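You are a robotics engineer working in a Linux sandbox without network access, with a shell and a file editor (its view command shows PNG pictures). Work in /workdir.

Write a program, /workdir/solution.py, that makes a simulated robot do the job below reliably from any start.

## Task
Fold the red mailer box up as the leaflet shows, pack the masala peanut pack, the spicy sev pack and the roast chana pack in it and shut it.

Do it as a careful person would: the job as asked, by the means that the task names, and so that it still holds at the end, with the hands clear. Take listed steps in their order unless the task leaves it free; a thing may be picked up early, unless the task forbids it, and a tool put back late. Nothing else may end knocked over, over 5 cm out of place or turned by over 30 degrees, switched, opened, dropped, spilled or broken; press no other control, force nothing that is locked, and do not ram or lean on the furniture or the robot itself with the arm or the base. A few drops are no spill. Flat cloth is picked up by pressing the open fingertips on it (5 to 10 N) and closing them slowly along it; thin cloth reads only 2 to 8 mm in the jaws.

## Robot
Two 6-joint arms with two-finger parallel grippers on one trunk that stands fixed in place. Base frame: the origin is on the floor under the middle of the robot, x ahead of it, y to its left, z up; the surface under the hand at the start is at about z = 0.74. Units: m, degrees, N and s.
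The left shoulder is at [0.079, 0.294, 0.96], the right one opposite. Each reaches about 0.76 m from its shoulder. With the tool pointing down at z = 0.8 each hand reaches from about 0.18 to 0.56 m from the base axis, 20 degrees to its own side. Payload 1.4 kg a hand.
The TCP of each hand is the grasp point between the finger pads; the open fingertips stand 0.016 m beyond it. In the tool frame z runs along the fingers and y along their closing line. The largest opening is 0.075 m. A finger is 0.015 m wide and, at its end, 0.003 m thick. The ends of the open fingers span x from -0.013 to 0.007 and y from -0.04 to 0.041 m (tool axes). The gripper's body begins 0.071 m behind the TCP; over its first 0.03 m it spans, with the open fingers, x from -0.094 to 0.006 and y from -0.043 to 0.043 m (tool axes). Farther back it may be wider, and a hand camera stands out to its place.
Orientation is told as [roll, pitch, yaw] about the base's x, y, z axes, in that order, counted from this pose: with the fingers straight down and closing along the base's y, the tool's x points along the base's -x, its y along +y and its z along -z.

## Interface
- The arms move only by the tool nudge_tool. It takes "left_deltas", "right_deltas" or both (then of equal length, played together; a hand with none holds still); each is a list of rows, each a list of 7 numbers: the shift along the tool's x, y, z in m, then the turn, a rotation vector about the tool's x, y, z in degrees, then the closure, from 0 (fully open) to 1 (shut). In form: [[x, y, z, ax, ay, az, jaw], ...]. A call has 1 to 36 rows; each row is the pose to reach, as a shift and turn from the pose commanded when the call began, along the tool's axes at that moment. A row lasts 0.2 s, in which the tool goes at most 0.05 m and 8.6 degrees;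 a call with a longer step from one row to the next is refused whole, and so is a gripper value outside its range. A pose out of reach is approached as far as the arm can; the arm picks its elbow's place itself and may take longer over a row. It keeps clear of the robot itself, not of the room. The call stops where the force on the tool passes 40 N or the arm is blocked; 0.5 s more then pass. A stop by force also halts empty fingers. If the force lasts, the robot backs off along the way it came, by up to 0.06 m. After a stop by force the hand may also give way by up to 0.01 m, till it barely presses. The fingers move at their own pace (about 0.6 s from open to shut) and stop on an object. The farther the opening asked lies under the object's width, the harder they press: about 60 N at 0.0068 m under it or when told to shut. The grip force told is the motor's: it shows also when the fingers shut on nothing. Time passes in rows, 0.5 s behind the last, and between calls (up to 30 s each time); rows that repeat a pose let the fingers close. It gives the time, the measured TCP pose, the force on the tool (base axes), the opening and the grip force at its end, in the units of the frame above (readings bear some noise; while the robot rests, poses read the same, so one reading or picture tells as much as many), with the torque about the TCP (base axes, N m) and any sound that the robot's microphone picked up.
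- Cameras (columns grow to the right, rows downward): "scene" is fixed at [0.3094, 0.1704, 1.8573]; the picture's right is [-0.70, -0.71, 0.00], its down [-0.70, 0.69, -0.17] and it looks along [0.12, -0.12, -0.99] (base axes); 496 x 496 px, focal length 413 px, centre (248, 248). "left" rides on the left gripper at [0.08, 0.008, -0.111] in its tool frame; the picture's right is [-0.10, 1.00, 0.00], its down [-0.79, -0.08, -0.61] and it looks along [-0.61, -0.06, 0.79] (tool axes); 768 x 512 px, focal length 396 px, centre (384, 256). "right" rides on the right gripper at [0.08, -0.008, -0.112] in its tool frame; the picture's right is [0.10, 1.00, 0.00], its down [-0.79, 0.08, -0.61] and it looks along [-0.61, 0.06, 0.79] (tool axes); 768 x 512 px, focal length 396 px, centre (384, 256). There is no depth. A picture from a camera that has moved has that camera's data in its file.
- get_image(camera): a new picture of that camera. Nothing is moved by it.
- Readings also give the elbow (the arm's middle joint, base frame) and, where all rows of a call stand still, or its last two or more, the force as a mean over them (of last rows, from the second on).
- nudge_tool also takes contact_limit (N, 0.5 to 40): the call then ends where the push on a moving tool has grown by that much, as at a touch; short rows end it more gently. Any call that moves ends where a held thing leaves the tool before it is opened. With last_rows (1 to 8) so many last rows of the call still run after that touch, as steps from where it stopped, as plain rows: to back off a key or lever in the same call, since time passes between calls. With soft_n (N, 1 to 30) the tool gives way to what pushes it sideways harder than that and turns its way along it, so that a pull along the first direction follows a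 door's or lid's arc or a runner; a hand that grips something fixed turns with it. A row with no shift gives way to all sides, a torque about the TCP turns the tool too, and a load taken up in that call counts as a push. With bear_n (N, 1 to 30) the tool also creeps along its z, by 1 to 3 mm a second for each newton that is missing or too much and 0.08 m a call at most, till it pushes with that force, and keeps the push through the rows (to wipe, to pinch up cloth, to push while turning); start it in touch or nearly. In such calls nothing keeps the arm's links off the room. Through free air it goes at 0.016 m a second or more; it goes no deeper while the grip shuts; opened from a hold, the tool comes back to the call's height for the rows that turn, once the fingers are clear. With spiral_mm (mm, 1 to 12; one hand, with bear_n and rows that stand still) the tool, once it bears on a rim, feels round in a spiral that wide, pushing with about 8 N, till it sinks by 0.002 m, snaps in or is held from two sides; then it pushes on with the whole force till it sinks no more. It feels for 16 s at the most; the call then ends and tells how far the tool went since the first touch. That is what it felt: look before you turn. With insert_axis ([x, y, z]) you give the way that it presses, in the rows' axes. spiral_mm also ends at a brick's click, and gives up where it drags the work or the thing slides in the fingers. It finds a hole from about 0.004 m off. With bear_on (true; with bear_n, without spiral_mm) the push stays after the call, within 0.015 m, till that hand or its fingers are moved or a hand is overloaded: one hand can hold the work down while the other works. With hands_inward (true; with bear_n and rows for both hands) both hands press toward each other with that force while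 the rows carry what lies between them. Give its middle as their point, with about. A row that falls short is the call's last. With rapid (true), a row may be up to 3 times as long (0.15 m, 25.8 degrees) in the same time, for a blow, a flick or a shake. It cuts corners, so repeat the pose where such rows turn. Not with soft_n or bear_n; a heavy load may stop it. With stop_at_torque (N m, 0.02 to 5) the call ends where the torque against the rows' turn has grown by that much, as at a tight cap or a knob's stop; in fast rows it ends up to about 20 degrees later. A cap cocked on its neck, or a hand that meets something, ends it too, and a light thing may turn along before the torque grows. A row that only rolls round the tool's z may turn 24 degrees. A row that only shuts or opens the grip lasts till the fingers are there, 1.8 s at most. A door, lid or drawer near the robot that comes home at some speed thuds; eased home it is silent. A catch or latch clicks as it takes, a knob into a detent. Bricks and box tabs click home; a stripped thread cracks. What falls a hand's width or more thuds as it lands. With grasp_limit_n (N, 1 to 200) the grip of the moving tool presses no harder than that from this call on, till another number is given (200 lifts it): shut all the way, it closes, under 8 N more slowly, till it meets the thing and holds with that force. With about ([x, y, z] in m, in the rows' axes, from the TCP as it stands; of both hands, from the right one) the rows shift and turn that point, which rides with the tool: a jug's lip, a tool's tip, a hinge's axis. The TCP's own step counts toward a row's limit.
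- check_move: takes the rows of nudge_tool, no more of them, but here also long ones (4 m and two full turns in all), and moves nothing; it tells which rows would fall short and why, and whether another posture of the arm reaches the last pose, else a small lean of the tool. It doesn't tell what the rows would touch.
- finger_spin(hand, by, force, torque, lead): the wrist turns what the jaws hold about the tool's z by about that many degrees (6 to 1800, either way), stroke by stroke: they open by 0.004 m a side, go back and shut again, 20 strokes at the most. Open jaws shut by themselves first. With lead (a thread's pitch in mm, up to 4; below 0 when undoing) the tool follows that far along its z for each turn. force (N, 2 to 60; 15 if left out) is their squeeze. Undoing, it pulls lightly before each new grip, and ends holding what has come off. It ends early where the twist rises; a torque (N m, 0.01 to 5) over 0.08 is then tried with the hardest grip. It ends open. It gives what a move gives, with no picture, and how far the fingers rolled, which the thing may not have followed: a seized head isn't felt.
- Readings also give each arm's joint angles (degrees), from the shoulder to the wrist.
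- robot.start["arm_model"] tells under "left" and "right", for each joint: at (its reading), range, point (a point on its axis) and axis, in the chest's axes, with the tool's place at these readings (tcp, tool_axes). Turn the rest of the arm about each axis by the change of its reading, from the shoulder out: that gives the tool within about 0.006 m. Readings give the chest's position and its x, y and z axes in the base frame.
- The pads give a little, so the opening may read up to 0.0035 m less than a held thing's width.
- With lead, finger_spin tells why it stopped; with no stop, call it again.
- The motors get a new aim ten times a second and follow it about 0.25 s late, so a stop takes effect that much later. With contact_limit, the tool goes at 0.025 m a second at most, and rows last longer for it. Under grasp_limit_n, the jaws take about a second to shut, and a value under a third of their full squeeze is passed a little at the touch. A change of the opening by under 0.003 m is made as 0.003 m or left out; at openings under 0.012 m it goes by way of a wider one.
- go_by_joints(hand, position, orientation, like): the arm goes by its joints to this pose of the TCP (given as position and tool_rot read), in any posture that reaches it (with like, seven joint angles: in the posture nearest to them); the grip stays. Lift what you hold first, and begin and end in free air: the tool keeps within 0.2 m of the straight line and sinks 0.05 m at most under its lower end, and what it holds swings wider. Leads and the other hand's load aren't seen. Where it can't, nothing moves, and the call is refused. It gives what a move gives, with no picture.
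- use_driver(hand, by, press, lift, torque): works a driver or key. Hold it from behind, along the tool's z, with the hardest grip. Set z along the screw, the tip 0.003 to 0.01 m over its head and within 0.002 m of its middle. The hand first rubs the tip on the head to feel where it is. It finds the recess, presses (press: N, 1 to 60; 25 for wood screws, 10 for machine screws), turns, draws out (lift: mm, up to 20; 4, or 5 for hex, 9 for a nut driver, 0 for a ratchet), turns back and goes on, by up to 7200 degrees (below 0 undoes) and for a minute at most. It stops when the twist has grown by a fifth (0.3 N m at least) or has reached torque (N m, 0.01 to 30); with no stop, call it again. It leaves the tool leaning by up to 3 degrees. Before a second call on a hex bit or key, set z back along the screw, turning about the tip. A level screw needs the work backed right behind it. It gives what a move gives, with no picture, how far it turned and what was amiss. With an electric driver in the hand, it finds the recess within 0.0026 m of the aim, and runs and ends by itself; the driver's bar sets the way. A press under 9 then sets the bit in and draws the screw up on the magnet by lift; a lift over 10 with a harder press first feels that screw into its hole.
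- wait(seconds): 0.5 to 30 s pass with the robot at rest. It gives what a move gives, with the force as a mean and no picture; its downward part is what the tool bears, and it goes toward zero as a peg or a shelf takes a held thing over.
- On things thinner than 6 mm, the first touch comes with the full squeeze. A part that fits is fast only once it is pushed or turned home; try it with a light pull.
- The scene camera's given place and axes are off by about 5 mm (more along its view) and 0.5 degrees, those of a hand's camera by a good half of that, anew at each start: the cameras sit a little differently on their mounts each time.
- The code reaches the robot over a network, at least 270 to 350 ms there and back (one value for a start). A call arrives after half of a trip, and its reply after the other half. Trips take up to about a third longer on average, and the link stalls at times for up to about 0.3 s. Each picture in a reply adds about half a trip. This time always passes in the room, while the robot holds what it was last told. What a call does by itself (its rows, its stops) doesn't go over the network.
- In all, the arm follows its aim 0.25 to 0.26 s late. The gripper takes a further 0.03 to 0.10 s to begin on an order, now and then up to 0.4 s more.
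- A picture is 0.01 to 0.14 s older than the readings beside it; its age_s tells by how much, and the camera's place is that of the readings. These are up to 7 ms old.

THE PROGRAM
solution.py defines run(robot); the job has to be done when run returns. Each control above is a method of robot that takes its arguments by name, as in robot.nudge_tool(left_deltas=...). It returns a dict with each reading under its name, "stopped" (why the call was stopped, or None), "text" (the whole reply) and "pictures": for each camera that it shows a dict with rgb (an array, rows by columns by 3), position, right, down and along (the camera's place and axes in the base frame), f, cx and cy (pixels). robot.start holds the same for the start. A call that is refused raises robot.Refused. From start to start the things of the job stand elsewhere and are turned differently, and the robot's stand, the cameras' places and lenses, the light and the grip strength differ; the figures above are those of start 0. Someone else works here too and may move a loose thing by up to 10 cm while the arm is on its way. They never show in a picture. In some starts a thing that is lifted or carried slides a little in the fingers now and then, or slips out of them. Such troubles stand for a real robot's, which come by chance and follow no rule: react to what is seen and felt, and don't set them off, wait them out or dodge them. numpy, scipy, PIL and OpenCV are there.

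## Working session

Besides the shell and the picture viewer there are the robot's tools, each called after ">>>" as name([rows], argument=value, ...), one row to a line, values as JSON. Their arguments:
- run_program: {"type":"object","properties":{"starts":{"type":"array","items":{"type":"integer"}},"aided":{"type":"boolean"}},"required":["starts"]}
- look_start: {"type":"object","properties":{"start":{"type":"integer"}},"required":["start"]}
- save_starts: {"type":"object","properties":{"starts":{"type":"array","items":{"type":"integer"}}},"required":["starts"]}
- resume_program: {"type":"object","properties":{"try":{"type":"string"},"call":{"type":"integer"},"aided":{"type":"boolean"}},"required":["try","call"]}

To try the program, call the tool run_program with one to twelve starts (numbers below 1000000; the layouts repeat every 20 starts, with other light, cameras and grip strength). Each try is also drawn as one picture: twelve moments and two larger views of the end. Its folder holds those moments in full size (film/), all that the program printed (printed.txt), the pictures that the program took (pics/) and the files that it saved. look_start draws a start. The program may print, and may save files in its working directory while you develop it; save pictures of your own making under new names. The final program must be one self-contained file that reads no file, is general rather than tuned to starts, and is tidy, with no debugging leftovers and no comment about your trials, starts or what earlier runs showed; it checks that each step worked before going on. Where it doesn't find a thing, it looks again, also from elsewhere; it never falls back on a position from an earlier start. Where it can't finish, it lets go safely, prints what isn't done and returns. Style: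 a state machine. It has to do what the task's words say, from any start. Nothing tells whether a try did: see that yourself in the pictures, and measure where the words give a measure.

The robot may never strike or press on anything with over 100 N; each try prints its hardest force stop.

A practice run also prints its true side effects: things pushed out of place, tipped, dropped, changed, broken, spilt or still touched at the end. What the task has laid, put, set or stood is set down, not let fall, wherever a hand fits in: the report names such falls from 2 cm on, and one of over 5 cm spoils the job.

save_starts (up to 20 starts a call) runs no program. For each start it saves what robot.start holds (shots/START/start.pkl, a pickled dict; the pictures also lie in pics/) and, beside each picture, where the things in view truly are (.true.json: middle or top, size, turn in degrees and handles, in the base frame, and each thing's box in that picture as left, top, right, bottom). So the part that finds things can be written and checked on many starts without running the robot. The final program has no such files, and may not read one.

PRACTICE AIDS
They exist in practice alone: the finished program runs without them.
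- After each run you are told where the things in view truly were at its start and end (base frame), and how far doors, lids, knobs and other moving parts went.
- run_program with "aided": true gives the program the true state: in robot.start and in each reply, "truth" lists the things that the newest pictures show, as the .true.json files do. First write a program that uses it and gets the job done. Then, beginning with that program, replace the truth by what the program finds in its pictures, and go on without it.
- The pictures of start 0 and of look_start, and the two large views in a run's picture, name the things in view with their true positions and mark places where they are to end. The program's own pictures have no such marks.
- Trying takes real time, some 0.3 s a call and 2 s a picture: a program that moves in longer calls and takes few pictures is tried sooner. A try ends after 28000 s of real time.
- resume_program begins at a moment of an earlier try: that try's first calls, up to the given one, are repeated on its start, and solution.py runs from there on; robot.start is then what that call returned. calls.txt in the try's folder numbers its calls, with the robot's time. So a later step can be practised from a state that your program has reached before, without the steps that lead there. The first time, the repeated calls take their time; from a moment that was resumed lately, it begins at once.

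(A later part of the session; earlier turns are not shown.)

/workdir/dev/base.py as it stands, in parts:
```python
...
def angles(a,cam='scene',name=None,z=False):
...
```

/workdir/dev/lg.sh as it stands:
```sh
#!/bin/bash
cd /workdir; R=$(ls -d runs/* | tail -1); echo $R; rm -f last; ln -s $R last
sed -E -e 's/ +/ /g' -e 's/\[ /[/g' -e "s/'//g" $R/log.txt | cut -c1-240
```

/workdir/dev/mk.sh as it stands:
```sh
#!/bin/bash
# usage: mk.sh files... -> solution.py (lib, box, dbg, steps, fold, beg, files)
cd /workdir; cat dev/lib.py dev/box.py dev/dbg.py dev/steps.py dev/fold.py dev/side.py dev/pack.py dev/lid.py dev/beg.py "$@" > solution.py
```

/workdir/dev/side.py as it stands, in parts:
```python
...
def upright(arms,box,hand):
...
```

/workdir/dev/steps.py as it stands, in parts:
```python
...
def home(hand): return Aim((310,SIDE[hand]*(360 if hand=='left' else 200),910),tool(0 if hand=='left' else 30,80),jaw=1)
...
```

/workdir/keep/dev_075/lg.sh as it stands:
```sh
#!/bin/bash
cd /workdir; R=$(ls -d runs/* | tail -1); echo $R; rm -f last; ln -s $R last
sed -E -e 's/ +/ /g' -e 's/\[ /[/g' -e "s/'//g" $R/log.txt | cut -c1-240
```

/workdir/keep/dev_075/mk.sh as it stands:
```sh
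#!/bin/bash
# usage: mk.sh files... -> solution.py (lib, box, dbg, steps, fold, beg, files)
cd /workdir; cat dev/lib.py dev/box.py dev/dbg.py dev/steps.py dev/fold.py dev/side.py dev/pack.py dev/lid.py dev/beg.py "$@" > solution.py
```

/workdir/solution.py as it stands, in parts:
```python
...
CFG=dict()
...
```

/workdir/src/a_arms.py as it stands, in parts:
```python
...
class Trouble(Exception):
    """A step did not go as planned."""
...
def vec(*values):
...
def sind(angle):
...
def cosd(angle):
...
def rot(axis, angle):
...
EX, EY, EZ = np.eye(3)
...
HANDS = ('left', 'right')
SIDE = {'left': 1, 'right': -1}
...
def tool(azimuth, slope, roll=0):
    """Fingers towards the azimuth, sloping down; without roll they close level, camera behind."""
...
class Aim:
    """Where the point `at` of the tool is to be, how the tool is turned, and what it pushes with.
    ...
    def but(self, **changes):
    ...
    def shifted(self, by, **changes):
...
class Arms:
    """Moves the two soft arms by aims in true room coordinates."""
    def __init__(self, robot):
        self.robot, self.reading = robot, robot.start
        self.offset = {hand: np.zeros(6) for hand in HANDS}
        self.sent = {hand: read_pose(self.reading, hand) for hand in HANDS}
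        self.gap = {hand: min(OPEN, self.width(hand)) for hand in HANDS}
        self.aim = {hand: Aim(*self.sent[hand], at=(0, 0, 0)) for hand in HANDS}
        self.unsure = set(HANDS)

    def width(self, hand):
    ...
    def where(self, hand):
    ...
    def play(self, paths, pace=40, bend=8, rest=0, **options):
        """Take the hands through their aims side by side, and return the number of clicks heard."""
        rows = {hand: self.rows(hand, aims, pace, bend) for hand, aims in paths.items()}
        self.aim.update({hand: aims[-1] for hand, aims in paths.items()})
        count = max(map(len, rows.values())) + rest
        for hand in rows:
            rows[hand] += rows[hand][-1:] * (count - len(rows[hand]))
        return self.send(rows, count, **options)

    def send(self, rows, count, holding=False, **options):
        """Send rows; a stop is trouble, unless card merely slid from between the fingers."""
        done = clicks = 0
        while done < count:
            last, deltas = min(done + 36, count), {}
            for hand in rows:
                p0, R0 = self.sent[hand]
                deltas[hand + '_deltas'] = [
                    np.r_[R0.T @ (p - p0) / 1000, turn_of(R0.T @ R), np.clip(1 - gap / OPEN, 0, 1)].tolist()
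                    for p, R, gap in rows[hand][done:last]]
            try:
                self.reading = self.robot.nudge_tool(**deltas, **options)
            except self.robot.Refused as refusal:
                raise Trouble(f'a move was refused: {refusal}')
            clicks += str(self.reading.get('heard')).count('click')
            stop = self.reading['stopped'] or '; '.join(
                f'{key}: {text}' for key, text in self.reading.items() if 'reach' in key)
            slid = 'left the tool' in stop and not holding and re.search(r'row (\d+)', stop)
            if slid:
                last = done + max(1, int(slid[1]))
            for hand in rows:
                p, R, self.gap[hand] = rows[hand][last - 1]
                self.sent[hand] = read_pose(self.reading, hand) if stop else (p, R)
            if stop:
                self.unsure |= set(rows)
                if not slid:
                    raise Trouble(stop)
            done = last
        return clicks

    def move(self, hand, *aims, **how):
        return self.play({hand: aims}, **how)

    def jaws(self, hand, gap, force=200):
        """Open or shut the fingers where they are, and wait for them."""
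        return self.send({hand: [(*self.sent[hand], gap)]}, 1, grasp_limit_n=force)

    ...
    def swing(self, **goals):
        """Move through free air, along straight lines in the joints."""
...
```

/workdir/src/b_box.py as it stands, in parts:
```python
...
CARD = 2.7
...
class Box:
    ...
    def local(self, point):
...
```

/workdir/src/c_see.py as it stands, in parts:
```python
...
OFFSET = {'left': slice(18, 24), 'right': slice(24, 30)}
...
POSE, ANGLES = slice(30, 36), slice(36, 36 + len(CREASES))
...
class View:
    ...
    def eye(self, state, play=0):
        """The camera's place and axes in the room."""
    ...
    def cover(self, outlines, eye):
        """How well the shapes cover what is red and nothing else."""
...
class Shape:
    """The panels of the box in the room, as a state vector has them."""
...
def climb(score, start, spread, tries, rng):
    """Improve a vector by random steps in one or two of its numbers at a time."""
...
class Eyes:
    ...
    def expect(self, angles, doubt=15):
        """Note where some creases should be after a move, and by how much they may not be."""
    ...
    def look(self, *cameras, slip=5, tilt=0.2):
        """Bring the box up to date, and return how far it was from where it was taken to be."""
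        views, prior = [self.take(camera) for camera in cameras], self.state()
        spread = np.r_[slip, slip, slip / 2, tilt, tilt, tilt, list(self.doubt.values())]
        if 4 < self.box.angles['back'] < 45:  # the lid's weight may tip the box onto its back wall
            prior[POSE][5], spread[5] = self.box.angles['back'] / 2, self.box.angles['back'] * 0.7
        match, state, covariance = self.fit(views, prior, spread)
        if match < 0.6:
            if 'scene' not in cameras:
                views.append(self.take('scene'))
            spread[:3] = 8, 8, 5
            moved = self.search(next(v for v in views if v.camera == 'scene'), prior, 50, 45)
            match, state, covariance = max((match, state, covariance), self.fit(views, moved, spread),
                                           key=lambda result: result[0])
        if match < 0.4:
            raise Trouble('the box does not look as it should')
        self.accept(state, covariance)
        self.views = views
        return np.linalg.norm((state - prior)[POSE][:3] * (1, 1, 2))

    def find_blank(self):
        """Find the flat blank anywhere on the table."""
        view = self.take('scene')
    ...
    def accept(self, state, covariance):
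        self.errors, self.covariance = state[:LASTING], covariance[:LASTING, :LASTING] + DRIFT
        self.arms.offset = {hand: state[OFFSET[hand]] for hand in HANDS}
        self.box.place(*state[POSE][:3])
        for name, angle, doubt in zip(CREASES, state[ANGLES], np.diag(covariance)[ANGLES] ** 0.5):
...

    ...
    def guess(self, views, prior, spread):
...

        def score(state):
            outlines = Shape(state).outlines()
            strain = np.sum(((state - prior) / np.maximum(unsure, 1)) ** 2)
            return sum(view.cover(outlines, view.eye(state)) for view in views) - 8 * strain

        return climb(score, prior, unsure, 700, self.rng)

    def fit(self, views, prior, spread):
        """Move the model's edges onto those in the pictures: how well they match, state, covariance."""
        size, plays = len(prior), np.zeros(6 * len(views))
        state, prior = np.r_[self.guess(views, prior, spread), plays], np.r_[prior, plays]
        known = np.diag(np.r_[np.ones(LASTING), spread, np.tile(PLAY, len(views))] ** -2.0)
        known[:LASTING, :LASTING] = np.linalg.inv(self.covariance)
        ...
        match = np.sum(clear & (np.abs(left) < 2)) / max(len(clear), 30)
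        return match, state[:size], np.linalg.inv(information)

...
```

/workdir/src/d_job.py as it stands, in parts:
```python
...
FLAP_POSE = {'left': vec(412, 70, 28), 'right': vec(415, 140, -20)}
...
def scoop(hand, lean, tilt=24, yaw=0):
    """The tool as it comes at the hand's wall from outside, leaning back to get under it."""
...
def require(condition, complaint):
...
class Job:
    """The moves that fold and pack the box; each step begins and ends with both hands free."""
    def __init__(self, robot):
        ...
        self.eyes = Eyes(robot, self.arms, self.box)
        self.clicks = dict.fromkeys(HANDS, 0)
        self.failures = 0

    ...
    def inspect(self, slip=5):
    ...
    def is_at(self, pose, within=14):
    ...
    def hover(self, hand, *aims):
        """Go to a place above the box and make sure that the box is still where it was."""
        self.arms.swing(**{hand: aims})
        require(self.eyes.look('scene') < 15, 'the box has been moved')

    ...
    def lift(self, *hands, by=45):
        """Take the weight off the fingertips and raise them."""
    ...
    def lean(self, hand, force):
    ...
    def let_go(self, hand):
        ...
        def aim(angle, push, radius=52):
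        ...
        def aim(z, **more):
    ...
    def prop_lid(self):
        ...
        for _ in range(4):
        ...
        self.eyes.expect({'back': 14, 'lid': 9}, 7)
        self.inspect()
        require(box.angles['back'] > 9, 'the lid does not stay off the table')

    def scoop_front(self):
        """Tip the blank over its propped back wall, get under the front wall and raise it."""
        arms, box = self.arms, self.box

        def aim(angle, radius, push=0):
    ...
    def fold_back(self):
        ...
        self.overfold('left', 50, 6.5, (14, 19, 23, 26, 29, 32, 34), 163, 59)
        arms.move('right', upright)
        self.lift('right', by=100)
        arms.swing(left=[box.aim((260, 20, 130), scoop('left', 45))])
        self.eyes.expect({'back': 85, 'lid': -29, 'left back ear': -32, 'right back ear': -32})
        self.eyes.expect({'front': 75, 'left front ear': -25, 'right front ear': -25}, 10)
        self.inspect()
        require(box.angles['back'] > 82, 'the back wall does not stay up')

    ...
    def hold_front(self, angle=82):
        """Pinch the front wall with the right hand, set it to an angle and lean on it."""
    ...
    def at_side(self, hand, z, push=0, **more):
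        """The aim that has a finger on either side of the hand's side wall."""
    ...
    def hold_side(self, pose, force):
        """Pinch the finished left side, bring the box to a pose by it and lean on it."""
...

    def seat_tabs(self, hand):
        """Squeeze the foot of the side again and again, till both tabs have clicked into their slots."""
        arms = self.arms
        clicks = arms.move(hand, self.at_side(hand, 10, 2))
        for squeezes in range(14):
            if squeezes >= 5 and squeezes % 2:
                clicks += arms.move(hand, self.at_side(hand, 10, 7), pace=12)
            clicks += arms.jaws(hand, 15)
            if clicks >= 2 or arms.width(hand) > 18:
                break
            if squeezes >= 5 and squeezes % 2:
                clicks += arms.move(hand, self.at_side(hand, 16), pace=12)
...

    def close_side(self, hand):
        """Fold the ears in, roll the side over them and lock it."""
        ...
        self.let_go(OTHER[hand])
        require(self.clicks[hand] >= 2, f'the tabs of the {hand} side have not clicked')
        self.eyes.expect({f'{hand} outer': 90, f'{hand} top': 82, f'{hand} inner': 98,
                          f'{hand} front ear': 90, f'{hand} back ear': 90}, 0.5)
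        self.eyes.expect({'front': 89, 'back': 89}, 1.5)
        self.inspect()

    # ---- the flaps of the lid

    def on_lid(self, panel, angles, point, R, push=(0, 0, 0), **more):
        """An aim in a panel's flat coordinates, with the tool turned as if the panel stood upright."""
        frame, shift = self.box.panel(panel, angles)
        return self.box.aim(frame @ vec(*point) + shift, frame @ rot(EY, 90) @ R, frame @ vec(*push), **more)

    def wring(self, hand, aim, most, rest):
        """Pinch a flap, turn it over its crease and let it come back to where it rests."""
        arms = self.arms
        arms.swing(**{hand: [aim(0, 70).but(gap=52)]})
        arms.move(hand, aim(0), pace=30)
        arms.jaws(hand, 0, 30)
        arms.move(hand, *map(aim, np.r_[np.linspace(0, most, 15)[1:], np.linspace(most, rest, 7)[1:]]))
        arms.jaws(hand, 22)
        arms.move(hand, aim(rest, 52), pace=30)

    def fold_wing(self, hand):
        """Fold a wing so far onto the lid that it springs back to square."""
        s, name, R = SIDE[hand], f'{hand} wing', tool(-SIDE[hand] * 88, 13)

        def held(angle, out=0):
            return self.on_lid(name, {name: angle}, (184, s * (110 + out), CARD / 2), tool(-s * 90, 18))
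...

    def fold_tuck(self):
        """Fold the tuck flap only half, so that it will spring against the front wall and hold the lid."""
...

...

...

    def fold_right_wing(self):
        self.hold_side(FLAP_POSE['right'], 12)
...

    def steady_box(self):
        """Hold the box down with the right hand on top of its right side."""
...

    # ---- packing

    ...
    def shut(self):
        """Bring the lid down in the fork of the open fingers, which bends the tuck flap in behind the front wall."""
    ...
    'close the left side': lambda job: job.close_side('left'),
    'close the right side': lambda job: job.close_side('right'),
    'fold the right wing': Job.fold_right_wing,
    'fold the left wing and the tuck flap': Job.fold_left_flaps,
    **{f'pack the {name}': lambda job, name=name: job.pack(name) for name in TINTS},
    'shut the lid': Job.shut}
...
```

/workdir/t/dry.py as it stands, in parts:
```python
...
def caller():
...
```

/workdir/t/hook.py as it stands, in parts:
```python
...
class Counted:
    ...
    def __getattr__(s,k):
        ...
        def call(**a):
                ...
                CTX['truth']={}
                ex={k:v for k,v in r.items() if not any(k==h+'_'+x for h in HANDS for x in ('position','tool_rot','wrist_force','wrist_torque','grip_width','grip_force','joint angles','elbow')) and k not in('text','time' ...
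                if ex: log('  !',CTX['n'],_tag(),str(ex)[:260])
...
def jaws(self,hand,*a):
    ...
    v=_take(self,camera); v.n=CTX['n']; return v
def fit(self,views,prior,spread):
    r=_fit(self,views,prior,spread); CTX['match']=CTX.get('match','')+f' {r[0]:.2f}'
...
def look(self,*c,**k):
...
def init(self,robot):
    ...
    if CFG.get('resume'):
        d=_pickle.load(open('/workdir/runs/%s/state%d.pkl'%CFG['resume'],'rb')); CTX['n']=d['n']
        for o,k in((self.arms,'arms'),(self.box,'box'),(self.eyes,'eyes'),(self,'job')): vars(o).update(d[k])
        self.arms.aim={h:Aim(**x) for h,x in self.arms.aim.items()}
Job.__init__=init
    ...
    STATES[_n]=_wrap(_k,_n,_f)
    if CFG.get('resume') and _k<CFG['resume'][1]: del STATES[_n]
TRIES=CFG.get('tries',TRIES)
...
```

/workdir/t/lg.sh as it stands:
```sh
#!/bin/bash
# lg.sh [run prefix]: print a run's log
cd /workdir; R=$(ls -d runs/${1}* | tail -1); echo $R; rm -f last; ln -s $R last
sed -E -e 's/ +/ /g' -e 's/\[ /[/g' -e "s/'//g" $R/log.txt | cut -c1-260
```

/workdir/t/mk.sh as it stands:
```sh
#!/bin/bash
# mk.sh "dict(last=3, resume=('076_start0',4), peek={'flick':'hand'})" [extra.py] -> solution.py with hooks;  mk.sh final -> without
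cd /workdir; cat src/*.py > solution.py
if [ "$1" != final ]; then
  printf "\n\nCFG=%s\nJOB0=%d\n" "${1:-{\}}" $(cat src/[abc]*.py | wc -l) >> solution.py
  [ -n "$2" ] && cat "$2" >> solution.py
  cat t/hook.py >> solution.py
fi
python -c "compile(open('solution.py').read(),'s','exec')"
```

```bash
cd /workdir; python - <<'E'
def edit(p,pairs):
    s=open(p).read()
    for a,b in pairs:
        if isinstance(a,tuple):
            i=s.index(a[0]); j=s.index(a[1],i); s=s[:i]+b+s[j:]
        else:
            assert a in s,a
            s=s.replace(a,b)
    open(p,'w').write(s)
open('t/ed.py','w').write('''def edit(p,*pairs):
    p='/workdir/src/'+{'a':'a_arms','b':'b_box','c':'c_see','d':'d_job'}[p]+'.py'; s=open(p).read()
    for a,b in pairs:
        if isinstance(a,tuple):
            i=s.index(a[0]); j=s.index(a[1],i); s=s[:i]+b+s[j:]
        else:
            assert a in s,a
            s=s.replace(a,b)
    open(p,'w').write(s)
''')
exec(open('t/ed.py').read())
edit('a',
("        self.unsure = set(HANDS)\n","        self.unsure, self.clicks = set(HANDS), 0\n"),
('''"""Take the hands through their aims side by side, and return the number of clicks heard."""''','''"""Take the hands through their aims side by side."""'''),
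("        return self.send(rows, count, **options)","        self.send(rows, count, **options)"),
("        done = clicks = 0\n","        done = 0\n"),
("            clicks += str(","            self.clicks += str("),
("            done = last\n        return clicks\n","            done = last\n"),
("        return self.play({hand: aims}, **how)","        self.play({hand: aims}, **how)"),
("        return self.send({hand: [(","        self.send({hand: [("))
edit('c',
(("        def score(state):\n            outlines","    def fit("),'''        def score(state):
            outlines = Shape(state).outlines()
            strain = np.sum(np.log1p(((state - prior) / np.maximum(unsure, 1)) ** 2 / 2))
            return sum(view.cover(outlines, view.eye(state)) for view in views) - 16 * strain

        state = climb(score, prior, unsure, 400, self.rng)
        for k in ANGLES.start + np.flatnonzero(unsure[ANGLES] > 9):
            nudge = np.eye(len(state))[k]
            state = max((state + nudge * (prior[k] + by * unsure[k] - state[k]) for by in np.linspace(-4, 2, 31)), key=score)
        return climb(score, state, unsure, 300, self.rng)

'''),
("        return match, state[:size], np.linalg.inv(information)","        return match, state, np.linalg.inv(information)"),
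("""        self.accept(state, covariance)
        self.views = views
        return np.linalg.norm((state - prior)[POSE][:3] * (1, 1, 2))""","""        self.accept(views, state, covariance)
        return np.linalg.norm((state[POSE] - prior[POSE])[:3] * (1, 1, 2))"""),
("        self.accept(state, covariance)\n\n    def accept(self, state, covariance):\n","        self.accept([view], state, covariance)\n\n    def accept(self, views, state, covariance):\n"),
("""        self.arms.offset = {hand: state[OFFSET[hand]] for hand in HANDS}
""","""        self.views = views
        for view, play in zip(views, state[ANGLES.stop:].reshape(-1, 6)):
            if view.camera in HANDS:
                self.arms.offset[view.camera] = state[OFFSET[view.camera]] + play
"""))
edit('d',
("        self.clicks = dict.fromkeys(HANDS, 0)\n",""),
("require(self.eyes.look('scene') < 15,","require(self.eyes.look('scene', hand) < 15,"),
("""        arms.move('right', upright)
        self.lift('right', by=100)
        arms.swing(left=[box.aim((260, 20, 130), scoop('left', 45))])
        self.eyes.expect({'back': 85, 'lid': -29, 'left back ear': -32, 'right back ear': -32})
        self.eyes.expect({'front': 75, 'left front ear': -25, 'right front ear': -25}, 10)
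""","""        self.eyes.expect({'back': 85, 'lid': -35, 'left back ear': -38, 'right back ear': -38})
        self.eyes.expect({'front': 70, 'left front ear': -18, 'right front ear': -18}, 10)
        arms.move('right', upright.but(R=box.R @ scoop('right', 41, 15)), rest=2)
        arms.move('right', upright, bend=5)
        self.lift('right', by=100)
        arms.swing(left=[box.aim((260, 20, 130), scoop('left', 45))])
"""),
(("    def seat_tabs(","    def close_side("),'''    def seat_tabs(self, hand):
        """Squeeze the foot of the side a few times, so that its tabs drop into their slots."""
        self.arms.move(hand, self.at_side(hand, 10, 2))
        for gap in (15, 0, 15, 0, 15, 0):
            self.arms.jaws(hand, gap)
        thickness = self.arms.width(hand)
        self.arms.jaws(hand, thickness + 22)
        self.arms.move(hand, self.at_side(hand, 14), self.at_side(hand, 110))
        require(thickness < 11, f'the {hand} side does not close')

'''),
("""        require(self.clicks[hand] >= 2, f'the tabs of the {hand} side have not clicked')
        self.eyes.expect({f'{hand} outer': 90, f'{hand} top': 82, f'{hand} inner': 98,""","""        self.eyes.expect({f'{hand} outer': 90, f'{hand} top': 82, f'{hand} inner': 98,"""),
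("""        self.eyes.expect({'front': 89, 'back': 89}, 1.5)
        self.inspect()
""","""        self.eyes.expect({'front': 89, 'back': 89}, 1.5)
        self.inspect()

    def touch_top(self, hand, aim):
        \"\"\"Set the fingertips on top of the hand's side; aim gives their aim for a place and height.\"\"\"
        self.hover(hand, aim(12, 150).shifted(self.box.R @ vec(-30, 0, 0)), aim(0, 105))
        for across in (0, -5, 5, -10):
            self.arms.move(hand, aim(across, 82), aim(across, 60).but(push=-EZ, pace=4), pace=20, rest=1)
            if self.box.local(self.arms.where(hand))[2] > 64:
                return
            self.arms.move(hand, aim(across, 82), pace=20)
        raise Trouble(f'the top of the {hand} side is not to be felt')

    def lock_side(self, hand):
        \"\"\"Press on top of the side till its two tabs have clicked home.\"\"\"
        s, clicks = SIDE[hand], 2 if hand == 'left' else 4
        self.touch_top(hand, lambda across, z: self.box.aim((5, s * (87 + across), z), tool(0, 72), gap=5))
        for force in (10, 20, 27, 33):
            self.lean(hand, force)
            if force >= 20 and self.arms.clicks >= clicks:
                break
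        self.lift(hand)
        self.inspect()
        require(self.arms.clicks >= clicks, f'the tabs of the {hand} side have not clicked')
"""),
(("    def steady_box(","    # ---- packing"),'''    def lay_box(self):
        """See to it that the box stands where its left flaps are folded and it is packed and shut."""
        if not self.is_at(FLAP_POSE['left'], 30):
            self.hold_side(FLAP_POSE['left'], 0)
            self.let_go('left')
            self.inspect()

    def fold_left_wing(self):
        self.lay_box()
        self.hold_front(90)
        self.fold_wing('left')
        self.let_go('right')
        self.inspect()
        require(self.box.angles['left wing'] > 80, 'the left wing does not stay folded')

    def fold_tuck(self):
        """Fold the tuck flap only half, so that it will spring against the front wall and hold the lid."""
        lid = self.box.angles['lid']

        def held(angle, out=0):
            return self.on_lid('tuck', {'tuck': angle, 'lid': np.interp(angle, (0, 70), (lid, -28))},
                               (254 + out * sind(25), 54 + out * cosd(25), CARD / 2), tool(-90, 25))

        self.lay_box()
        self.hold_front(90)
        self.wring('left', held, 105, 54)
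        self.eyes.expect({'tuck': 52}, 20)
        self.eyes.expect({'lid': lid}, 8)
        self.let_go('right')
        self.inspect()
        require(self.box.angles['tuck'] > 30, 'the tuck flap does not stay folded')

'''),
(("    def fold_tuck(","    def fold_right_wing("),""),
("""        self.inspect()
        self.steady_box()
""","""        self.inspect()
        self.lay_box()
        self.touch_top('right', lambda across, z: box.aim((15, -87.5 - across, z), rot(EX, 35) @ tool(0, 75), gap=0))
        self.lean('right', 10)
        self.lean('right', 20)
        require(box.local(arms.where('right'))[2] > 58, 'the finger has slid off the right side')
"""),
("""    'close the right side': lambda job: job.close_side('right'),
""","""    'lock the left side': lambda job: job.lock_side('left'),
    'close the right side': lambda job: job.close_side('right'),
    'lock the right side': lambda job: job.lock_side('right'),
"""),
("""    'fold the left wing and the tuck flap': Job.fold_left_flaps,
""","""    'fold the left wing': Job.fold_left_wing,
    'fold the tuck flap': Job.fold_tuck,
"""))
E
sed -i "s/vars(o).update(d\[k\])/vars(o).update(d[k])/; s/and 'mean force' not in k and v}/and 'mean force' not in k and k!='stops so far' and v}/" t/hook.py
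sed -i 's/print(.\\n .+l\[:200\],end=.\\n.)/print("\\n "+l[:200],end="")/' t/sum.py
cat t/dry.py; cat t/dryall.sh
```

```text
"""mock run of the final-form source: joint margins and clearances. usage: dry.py starts [first state] [last state]"""
exec(open('/workdir/t/h.py').read()); sys.path.insert(0,'/workdir/dev'); sys.dont_write_bytecode=True
import geo as G, inspect
OLD={n:n for n in('front','back','lid','tuck')}
for s in HANDS:
    for a,b in(('front ear','fear'),('back ear','bear'),('outer','outer'),('top','top'),('inner','inner'),('wing','wing')): OLD[f'{s} {a}']=b+s[0].upper()
ALL=os.environ.get('ALL'); FAST=os.environ.get('FAST'); DRAW=os.environ.get('DRAW','').split(','); ims=[]
def caller():
    return '/'.join(f'{f.function}:{f.lineno}' for f in inspect.stack(0)[2:] if f.filename.endswith('d_job.py') and f.function not in('run','<lambda>'))
def put(self,h,p,R):
    self.reading[h+'_position']=p/1000; self.reading[h+'_tool_rot']=Rotation.from_matrix(R@DOWN).as_euler('xyz',degrees=True); self.reading[h+'_joint angles']=np.insert(inverse(h,p,R),2,0)
def play(self,paths,pace=40,bend=8,rest=0,**o):
    box=JOB.box; tag=caller(); free=inspect.stack(0)[1].function=='swing'; worst={}; mm=(99,); gap=(999,); ch=999; lean=0
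    cmd={h:self.rows(h,a,pace,bend) for h,a in paths.items()}; sent=dict(self.sent); self.sent={h:read_pose(self.reading,h) for h in HANDS}
    real={h:self.rows(h,[a.but(push=(0,0,0),gap=a.gap) for a in aims],20,10) for h,aims in paths.items()}; self.sent=sent
    for h,aims in paths.items():
        self.aim[h]=aims[-1]
        for a in aims:
            q=inverse(h,a.tcp,a.R); m=min((q-JOINT_LOW).min(),(JOINT_HIGH-q).min(),q[2]-20)
            if m<mm[0]: mm=(round(m),h[0],q.round())
    CALLS[0]+=1; CALLS[1]+=max(map(len,cmd.values()))
    for i in range(max(map(len,cmd.values()))):
        for h in cmd: *self.sent[h],self.gap[h]=cmd[h][min(i,len(cmd[h])-1)]
        if not FAST or 'shove' in tag: gap=min(gap,G.armgap(*[G.armpts(h,*self.sent[h],1-self.gap[h]/75) for h in HANDS]))
    for i in range(max(map(len,real.values())))[::-1][::2 if FAST else 1][::-1]:
        for h in real:
            p,R,g=real[h][min(i,len(real[h])-1)]; put(self,h,p,R); pts=G.armpts(h,p,R,1-g/75); ch=min(ch,G.chest(pts))
            for part,P in pts.items():
                for n,c,Q,half in THINGS:
                    d=np.linalg.norm(np.maximum(np.abs((P-c)@Q)-half,0),axis=1).min()
                    if d<15 and 'pick' not in tag and d<worst.get((h[0],part,n),(99,))[0]: worst[(h[0],part,n)]=(d,part)
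            for d,part,panel in [] if FAST else G.clear(pts,box.origin,box.pose[2],{OLD[k]:v for k,v in box.angles.items()},15 if free else 6):
                if not(free or ALL or panel=='table') or not free and (part[0]=='f' and int(part[1:])<=16 or part=='tip'): continue
                k=(h[0],'f' if part[0]=='f' else part,panel)
                if d<worst.get(k,(99,))[0]: worst[k]=(d,part)
    for h in HANDS: self.reading[h+'_grip_width']=max(self.gap[h],HOLD[h])/1000
    out=' '.join(f'{k[0]}.{v[1]}-{k[2]}:{v[0]:.0f}' for k,v in sorted(worst.items(),key=lambda x:x[1][0])[:4])
    if mm[0]<5: out+=f' MARGIN{mm}'
    if gap[0]<28: out+=f' GAP{gap}'
    if ch<15: out+=f' CHEST{ch}'
    if out and (tag,out) not in SEEN: print(ST,tag,out); SEEN.add((tag,out))
    if any(d and tag.startswith(d) for d in DRAW):
        for az,el in ((box.pose[2]+270,15),(box.pose[2]+180,15),(180,89)): ims.append(G.preview(box.origin,box.pose[2],{OLD[k]:v for k,v in box.angles.items()},[G.armpts(h,*read_pose(self.reading,h),1-self.gap[h]/75) for h in HANDS],az,el,label=tag))
    return 0
def jaws(self,h,gap,force=200):
    self.gap[h]=gap; HOLD[h]=41 if force==16 else 0; self.reading[h+'_grip_width']=max(gap,HOLD[h])/1000; CALLS[0]+=1; return 1
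def look(self,*c,**k): self.views=[0]; CALLS[2]+=len(c); return 0
def find_blank(self): t=T['red mailer box']; self.box.place(t['centre'][0]*1000,t['centre'][1]*1000,(t['yaw']+180)%180-90)
def take(self,cam):
    v=View(cam,self.robot.start['pictures'][cam],self.arms.reading); return v
def pack_pose(n,v,e): t=T[n]; return vec(*t['centre'])*1000-(0,0,9),t['yaw']
def pack_spot(n,v,e): return np.tile(JOB.box.origin if 'is_packed' in caller() else vec(*T[n]['centre'])*1000,(400,1)),0
_shove=Job.shove
def shove(self,poses):
    P=np.vstack([np.linspace(a,b,12) for a,b in zip([self.box.pose]+poses,poses)]); w={}
    for p in P:
        W=Box(*p).origin+RIM@rot(EZ,p[2]).T; w['x']=max(w.get('x',0),W[:,0].max())
        for n,c,Q,half in THINGS[:1]: w[n]=min(w.get(n,99),np.linalg.norm(np.maximum(np.abs((W-c)@Q)-half,0)[:,:2],axis=1).min())
    if w['x']>722 or w['tray']<15: print(ST,'shove',P[0],P[-1],np.round(list(w.values())))
    _shove(self,poses)
Arms.play,Arms.jaws,Arms.settle,Eyes.look,Eyes.find_blank,Eyes.find_fingers,Eyes.take,Job.shove=play,jaws,lambda s,h:0,look,find_blank,lambda s,v:0,take,shove
SEEN=set(); first,last=(int(a) for a in (sys.argv[2:]+['0','99'][len(sys.argv)-2:]))
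for ST in eval('['+sys.argv[1]+']'):
    T=truth_of(ST); r=still(ST)[0]; JOB=Job(r); HOLD=dict.fromkeys(HANDS,0); CALLS=[0,0,0]; s=T['spicy sev pack']; ps=[vec(*T[n]['centre'])*1000 for n in TINTS]
    THINGS=[('tray',vec(*ps[1][:2],747),rot(EZ,heading(ps[2]-ps[0])+90),vec(68,128,7))]+[('pack',vec(*T[n]['centre'])*1000,rot(EZ,T[n]['yaw']),vec(39,21,9)) for n in TINTS]
    for k,(name,step) in enumerate(STATES.items()):
        if k>last: break
        if k<first:
            if k==first-1: exec(os.environ.get('SET',''))
            continue
        try: step(JOB)
        except Trouble as t: print(ST,name,'TROUBLE',t)
print('calls, rows, pictures',CALLS)
if ims: sheet(ims,3,1)
#!/bin/bash
cd /workdir; (FAST=1 python t/dry.py 0,1,2,3,4,5,6,7,8,9 $@ > /tmp/d1.txt &  FAST=1 python t/dry.py 10,11,12,13,14,15,16,17,18,19 $@ > /tmp/d2.txt; wait)
cat /tmp/d1.txt /tmp/d2.txt | python -c "
import sys,re,collections
B=collections.defaultdict(list)
for l in sys.stdin:
    p=l.split(); m=re.findall(r'(\S+-(?:pack|tray)):(\d+)',l)
    for k,v in m: B[p[1],k].append((int(v),int(p[0])))
    for k in('MARGIN','GAP','CHEST'):
        for v in re.findall(k+r'\(?(-?\d+)',l): B[p[1],k].append((int(v),int(p[0])))
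    if 'TROUBLE' in l or p[1]=='shove': print(l.strip())
for k,v in B.items():
    if min(v)[0]<(28 if k[1]=='GAP' else 3 if k[1]=='MARGIN' else 10): print(*k,sorted(v)[:3])
"
```

```bash
cd /workdir; python - <<'E'
s=open('t/dry.py').read()
s=s.replace("SEEN=set();","_where=Arms.where\nArms.where=lambda s,h:_where(s,h)+(10*EZ if 'touch_top' in caller() else 0)\nSEEN=set();").replace("JOB=Job(r);","JOB=Job(r); JOB.arms.clicks=4;")
open('t/dry.py','w').write(s)
s=open('t/hook.py').read()
s=s.replace("%CFG['resume'],'rb'))","%CFG['resume'][:2],'rb'))").replace("_k<CFG['resume'][1]","_k<CFG['resume'][-1]")
s=s.replace("        self.arms.aim={h:Aim(**x) for h,x in self.arms.aim.items()}","        self.arms.aim={h:Aim(**x) for h,x in self.arms.aim.items()}; self.failures=0; exec(CFG.get('set',''))")
open('t/hook.py','w').write(s)
E
python t/dry.py 0 | sed -n '/lock_side\|fold_left_wing\|fold_tuck\|shut\|TROUBLE\|calls/p' | cut -c1-220
```

```text
0 wring:489/fold_tuck:553  MARGIN(-3, 'l', array([ 15.,  27., 160., -91.,  68., -80.]))
0 hover:86/touch_top:456/shut:648 r.f19-wingR:10
calls, rows, pictures [287, 1871, 104]
```

```bash
cd /workdir; t/mk.sh "dict(last=12,tries=1,resume=('083_start2',6),peek={'lean':'hand','fold_wing':'hand','seat_tabs':'hand'})"
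```

```text
(no output)
```

>>> resume_program(try="083_start2", call=128, aided=true)

```text
start 2: the program ran to its end; ended at 641 s after 212 calls; force stops 0; side effects: none; picture: runs/084_start2/film.png
truly, at the start (base frame, m): red mailer box middle [0.372, 0.15, 0.741], turned -62.0 degrees; masala peanut pack middle [0.359, -0.179, 0.757], turned -78.0 degrees; red mailer box inside top [0.376, 0.152, 0.743], turned -62.0 degrees; spicy sev pack middle [0.432, -0.159, 0.757], turned -75.0 degrees; roast chana pack middle [0.506, -0.14, 0.757], turned -72.0 degrees; pack tray middle [0.432, -0.159, 0.747], turned -75.0 degrees; red mailer box front wall middle [0.294, 0.109, 0.741], turned to 0.0 degrees (shut 90.0, open 0.0); red mailer box right front ear middle [0.348, 0.008, 0.741], turned to -0.0 degrees (shut 90.0, open 0.0); red mailer box left front ear middle [0.241, 0.211, 0.741], turned to -0.0 degrees (shut 90.0, open 0.0); red mailer box right inner wall middle [0.464, -0.024, 0.741], turned to 0.0 degrees (shut 90.0, open 0.0); red mailer box right outer wall middle [0.431, 0.039, 0.741], turned to -0.0 degrees (shut 90.0, open 0.0); red mailer box left outer wall middle [0.314, 0.262, 0.741], turned to -0.0 degrees (shut 90.0, open 0.0); red mailer box back wall middle [0.451, 0.192, 0.741], turned to -0.0 degrees (shut 90.0, open 0.0); red mailer box right wall top middle [0.448, 0.007, 0.741], turned to 0.0 degrees (shut 90.0, open 0.0); red mailer box left wall top middle [0.297, 0.293, 0.741], turned to 0.0 degrees (shut 90.0, open 0.0); red mailer box right back ear middle [0.504, 0.089, 0.741], turned to 0.0 degrees (shut 90.0, open 0.0)
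truly, at the end (base frame, m): red mailer box middle [0.412, 0.067, 0.741], turned -65.0 degrees; masala peanut pack middle [0.359, -0.179, 0.757], turned -78.0 degrees; red mailer box inside top [0.416, 0.068, 0.743], turned -65.0 degrees; spicy sev pack middle [0.432, -0.159, 0.757], turned -75.0 degrees; roast chana pack middle [0.506, -0.14, 0.757], turned -72.0 degrees; pack tray middle [0.432, -0.159, 0.747], turned -75.0 degrees; red mailer box right wall top middle [0.451, -0.015, 0.807], turned to 85.8 degrees (shut 90.0, open 0.0); red mailer box left lid wing middle [0.435, 0.17, 0.866], turned to 86.7 degrees (shut 90.0, open 0.0); red mailer box right outer wall middle [0.452, -0.018, 0.774], turned to 89.6 degrees (shut 90.0, open 0.0); red mailer box right inner wall middle [0.449, -0.011, 0.775], turned to 93.6 degrees (shut 90.0, open 0.0); red mailer box right lid wing middle [0.506, 0.02, 0.866], turned to 89.2 degrees (shut 90.0, open 0.0); red mailer box front wall middle [0.361, 0.042, 0.774], turned to 90.1 degrees (shut 90.0, open 0.0); red mailer box left wall top middle [0.374, 0.148, 0.807], turned to 82.1 degrees (shut 90.0, open 0.0); red mailer box left outer wall middle [0.372, 0.151, 0.774], turned to 89.6 degrees (shut 90.0, open 0.0); red mailer box left inner wall middle [0.375, 0.145, 0.775], turned to 97.2 degrees (shut 90.0, open 0.0); red mailer box tuck flap middle [0.506, 0.111, 0.928], turned to 49.5 degrees (shut 90.0, open 0.0)
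truly, parts that move: red mailer box front wall turns from 90 (shut) to 0 (open) degrees: 0 at the start, 0 to 160.9 on the way, 90.1 at the end; red mailer box right front ear turns from 90 (shut) to 0 (open) degrees: -0 at the start, -76.8 to 164.2 on the way, 89.5 at the end; red mailer box left front ear turns from 90 (shut) to 0 (open) degrees: -0 at the start, -76.8 to 164 on the way, 89.5 at the end; red mailer box right inner wall turns from 90 (shut) to 0 (open) degrees: 0 at the start, 0 to 109.3 on the way, 93.6 at the end; red mailer box right outer wall turns from 90 (shut) to 0 (open) degrees: -0 at the start, -0 to 90.4 on the way, 89.6 at the end; red mailer box left outer wall turns from 90 (shut) to 0 (open) degrees: -0 at the start, -0 to 90.4 on the way, 89.6 at the end; red mailer box back wall turns from 90 (shut) to 0 (open) degrees: -0 at the start, -0 to 160 on the way, 89.6 at the end; red mailer box right wall top turns from 90 (shut) to 0 (open) degrees: 0 at the start, 0 to 99.2 on the way, 85.8 at the end
```

```bash
cd /workdir; t/lg.sh | grep -v "^s " | grep -E "^==|TROUBLE|!|touch_top|lock_side|seat_tabs|fold_wing|^L.*(wing|tuck)" | grep -v "^j" | sed -E 's/ (Lo|Ro|Lbe|Rfe|Rbe|Lfe|back|front)-?[0-9]+[^ ]*//g; s/\/(close_side|fold_[a-z]*_wing):[0-9]*//'
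```

```text
== 6 close the left side #128 t253 real205
m #163 seat_tabs:425 l at[9 88 14] e[1 -2 4] w8
 SEE #164 seat_tabs:425 [401. 183. 12. 0.] Li108 Lt72 Lw-1
 ! 170 seat_tabs:427 {heard: click, click}
m #172 seat_tabs:430 l at[7 89 107] e[-1 0 -3] w30
 SEE #173 seat_tabs:430 [401. 184. 12. 0.] Lt81 Li99 Lw-1 lid-37
== 7 lock the left side #180 t353 real353
L #183 hover:87/touch_top:456 sl 0.92 [404 188 12] d[4.1 4.3 0. ]
m #184 touch_top:458/lock_side:467 l at[5 87 68] e[0 0 8] w4
m #185 lean:103/lock_side:469 l at[4 86 67] e[-1 -1 -1] w4
 SEE #186 lean:103/lock_side:469 [400. 184. 12. 0.] Lt81 Li99 Lw-1 lid-37 tuck-1
m #187 lean:103/lock_side:469 l at[2 88 66] e[-2 2 -1] w4
 SEE #188 lean:103/lock_side:469 [400. 184. 12. 0.] Lt81 Li99 Lw-1 lid-37 tuck-1
m #189 lift:100/lock_side:472 l at[1 89 108] e[-1 1 -3] w4
L #193 inspect:79/lock_side:473 slr 0.90 [404 188 12] d[4. 3.8 0.2]
== 8 close the right side #193 t374 real372
m #227 seat_tabs:425 r at[8 -90 14] e[0 0 4] w9
 SEE #228 seat_tabs:425 [375. 190. -3. 0.] Li99 Ri109 Lt82 Rt71
m #236 seat_tabs:430 r at[9 -91 105] e[1 -1 -5] w30
 SEE #237 seat_tabs:430 [375. 191. -3. 0.] Li99 Lt82 Rt79 Ri100
== 9 lock the right side #244 t468 real497
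L #247 hover:87/touch_top:456 sr 0.76 [383 193 -2] d[9.2 3.5 0.7] 
 ! 248 touch_top:458/lock_side:467 {heard: click, click}
m #248 touch_top:458/lock_side:467 r at[4 -86 71] e[-1 1 11] w5
m #249 lean:103/lock_side:469 r at[3 -87 70] e[-1 -1 -1] w5
 SEE #250 lean:103/lock_side:469 [374. 190. -3. 0.] Rt81 Ri99 lid-37 Lt82 Li98
m #251 lean:103/lock_side:469 r at[3 -88 68] e[-1 -1 -2] w5
 SEE #252 lean:103/lock_side:469 [374. 190. -3. 0.] Rt86 Ri94 lid-37 Lt82 Li98
m #253 lift:100/lock_side:472 r at[1 -89 107] e[-2 -1 -6] w5
L #257 inspect:79/lock_side:473 slr 0.73 [380 194 -2] d[6.4 3.5 0.7] 
== 10 fold the right wing #257 t488 real516
m #269 wring:487/fold_wing:506 r at[94 -111 118] e[0 -1 2] w52
m #271 wring:489/fold_wing:506 r at[77 -100 133] e[-1 0 4] w2
m #273 wring:491/fold_wing:506 r at[48 -132 153] e[2 1 0] w22
m #274 fold_wing:507 r at[72 -162 133] e[-1 0 0] w50
 SEE #275 fold_wing:507 [408. 143. -20. 0.] Li98 Lt82 Rw43 Lw-1 Rt86 lid-37
m #276 fold_wing:510 r at[77 -133 130] e[0 -1 0] w50
 SEE #277 fold_wing:510 [408. 143. -20. 0.] Li98 Lt82 Rw43 Lw-1 Rt86 lid-37
m #278 fold_wing:511 r at[91 -48 125] e[3 -4 3] w12
 SEE #279 fold_wing:511 [408. 143. -20. 0.] Li98 Rw167 Lt82 lid-40 tuck-1 Lw-1
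m #280 fold_wing:514 r at[56 -154 143] e[0 1 -3] w70
 SEE #281 fold_wing:514 [408. 143. -20. 0.] Li98 Lt82 Rw90 Lw-1 Rt86
L #285 carry:117 sr 0.93 [412 71 27] d[5.7 4. 1.2] lid-40 Rw88
L #292 inspect:79 slr 0.92 [411 72 27] d[5.3 4.5 1.1] 
== 11 fold the left wing #292 t550 real602
m #301 wring:487/fold_wing:506 l at[99 111 112] e[2 1 -3] w52
m #303 wring:489/fold_wing:506 l at[81 100 130] e[0 0 1] w2
m #305 wring:491/fold_wing:506 l at[52 132 153] e[2 -1 -1] w22
m #306 fold_wing:507 l at[75 162 133] e[-1 0 1] w50
 SEE #307 fold_wing:507 [409. 67. 26. 0.] Ri94 Rt86 Lw43 Lt82 Rw89 Li97
m #308 fold_wing:510 l at[82 133 126] e[2 1 -3] w50
 SEE #309 fold_wing:510 [409. 67. 26. 0.] Lw43 Ri94 Rt86 Lt82 Li97 Rw89 lid-40
m #310 fold_wing:511 l at[95 51 121] e[5 7 0] w12
 SEE #311 fold_wing:511 [413. 66. 24. 0.] Lw161 Ri94 Rt86 lid-40 tuck-1 Lt82 Li97
m #312 fold_wing:514 l at[59 154 146] e[-1 0 0] w70
 SEE #313 fold_wing:514 [413. 66. 24. 0.] Ri94 Rt86 Lw87 Lt82 Rw89 Li97
L #320 inspect:79 slr 0.95 [416 71 26] d[5.3 4.2 1.3] lid-38 Lw87
== 12 fold the tuck flap #320 t599 real673
L #340 inspect:79/fold_tuck:557 slr 0.92 [418 71 26] d[6.2 4.1 1.4] lid-31 tuck50
== 13 pack the masala peanut pack #340 t639 real731
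```

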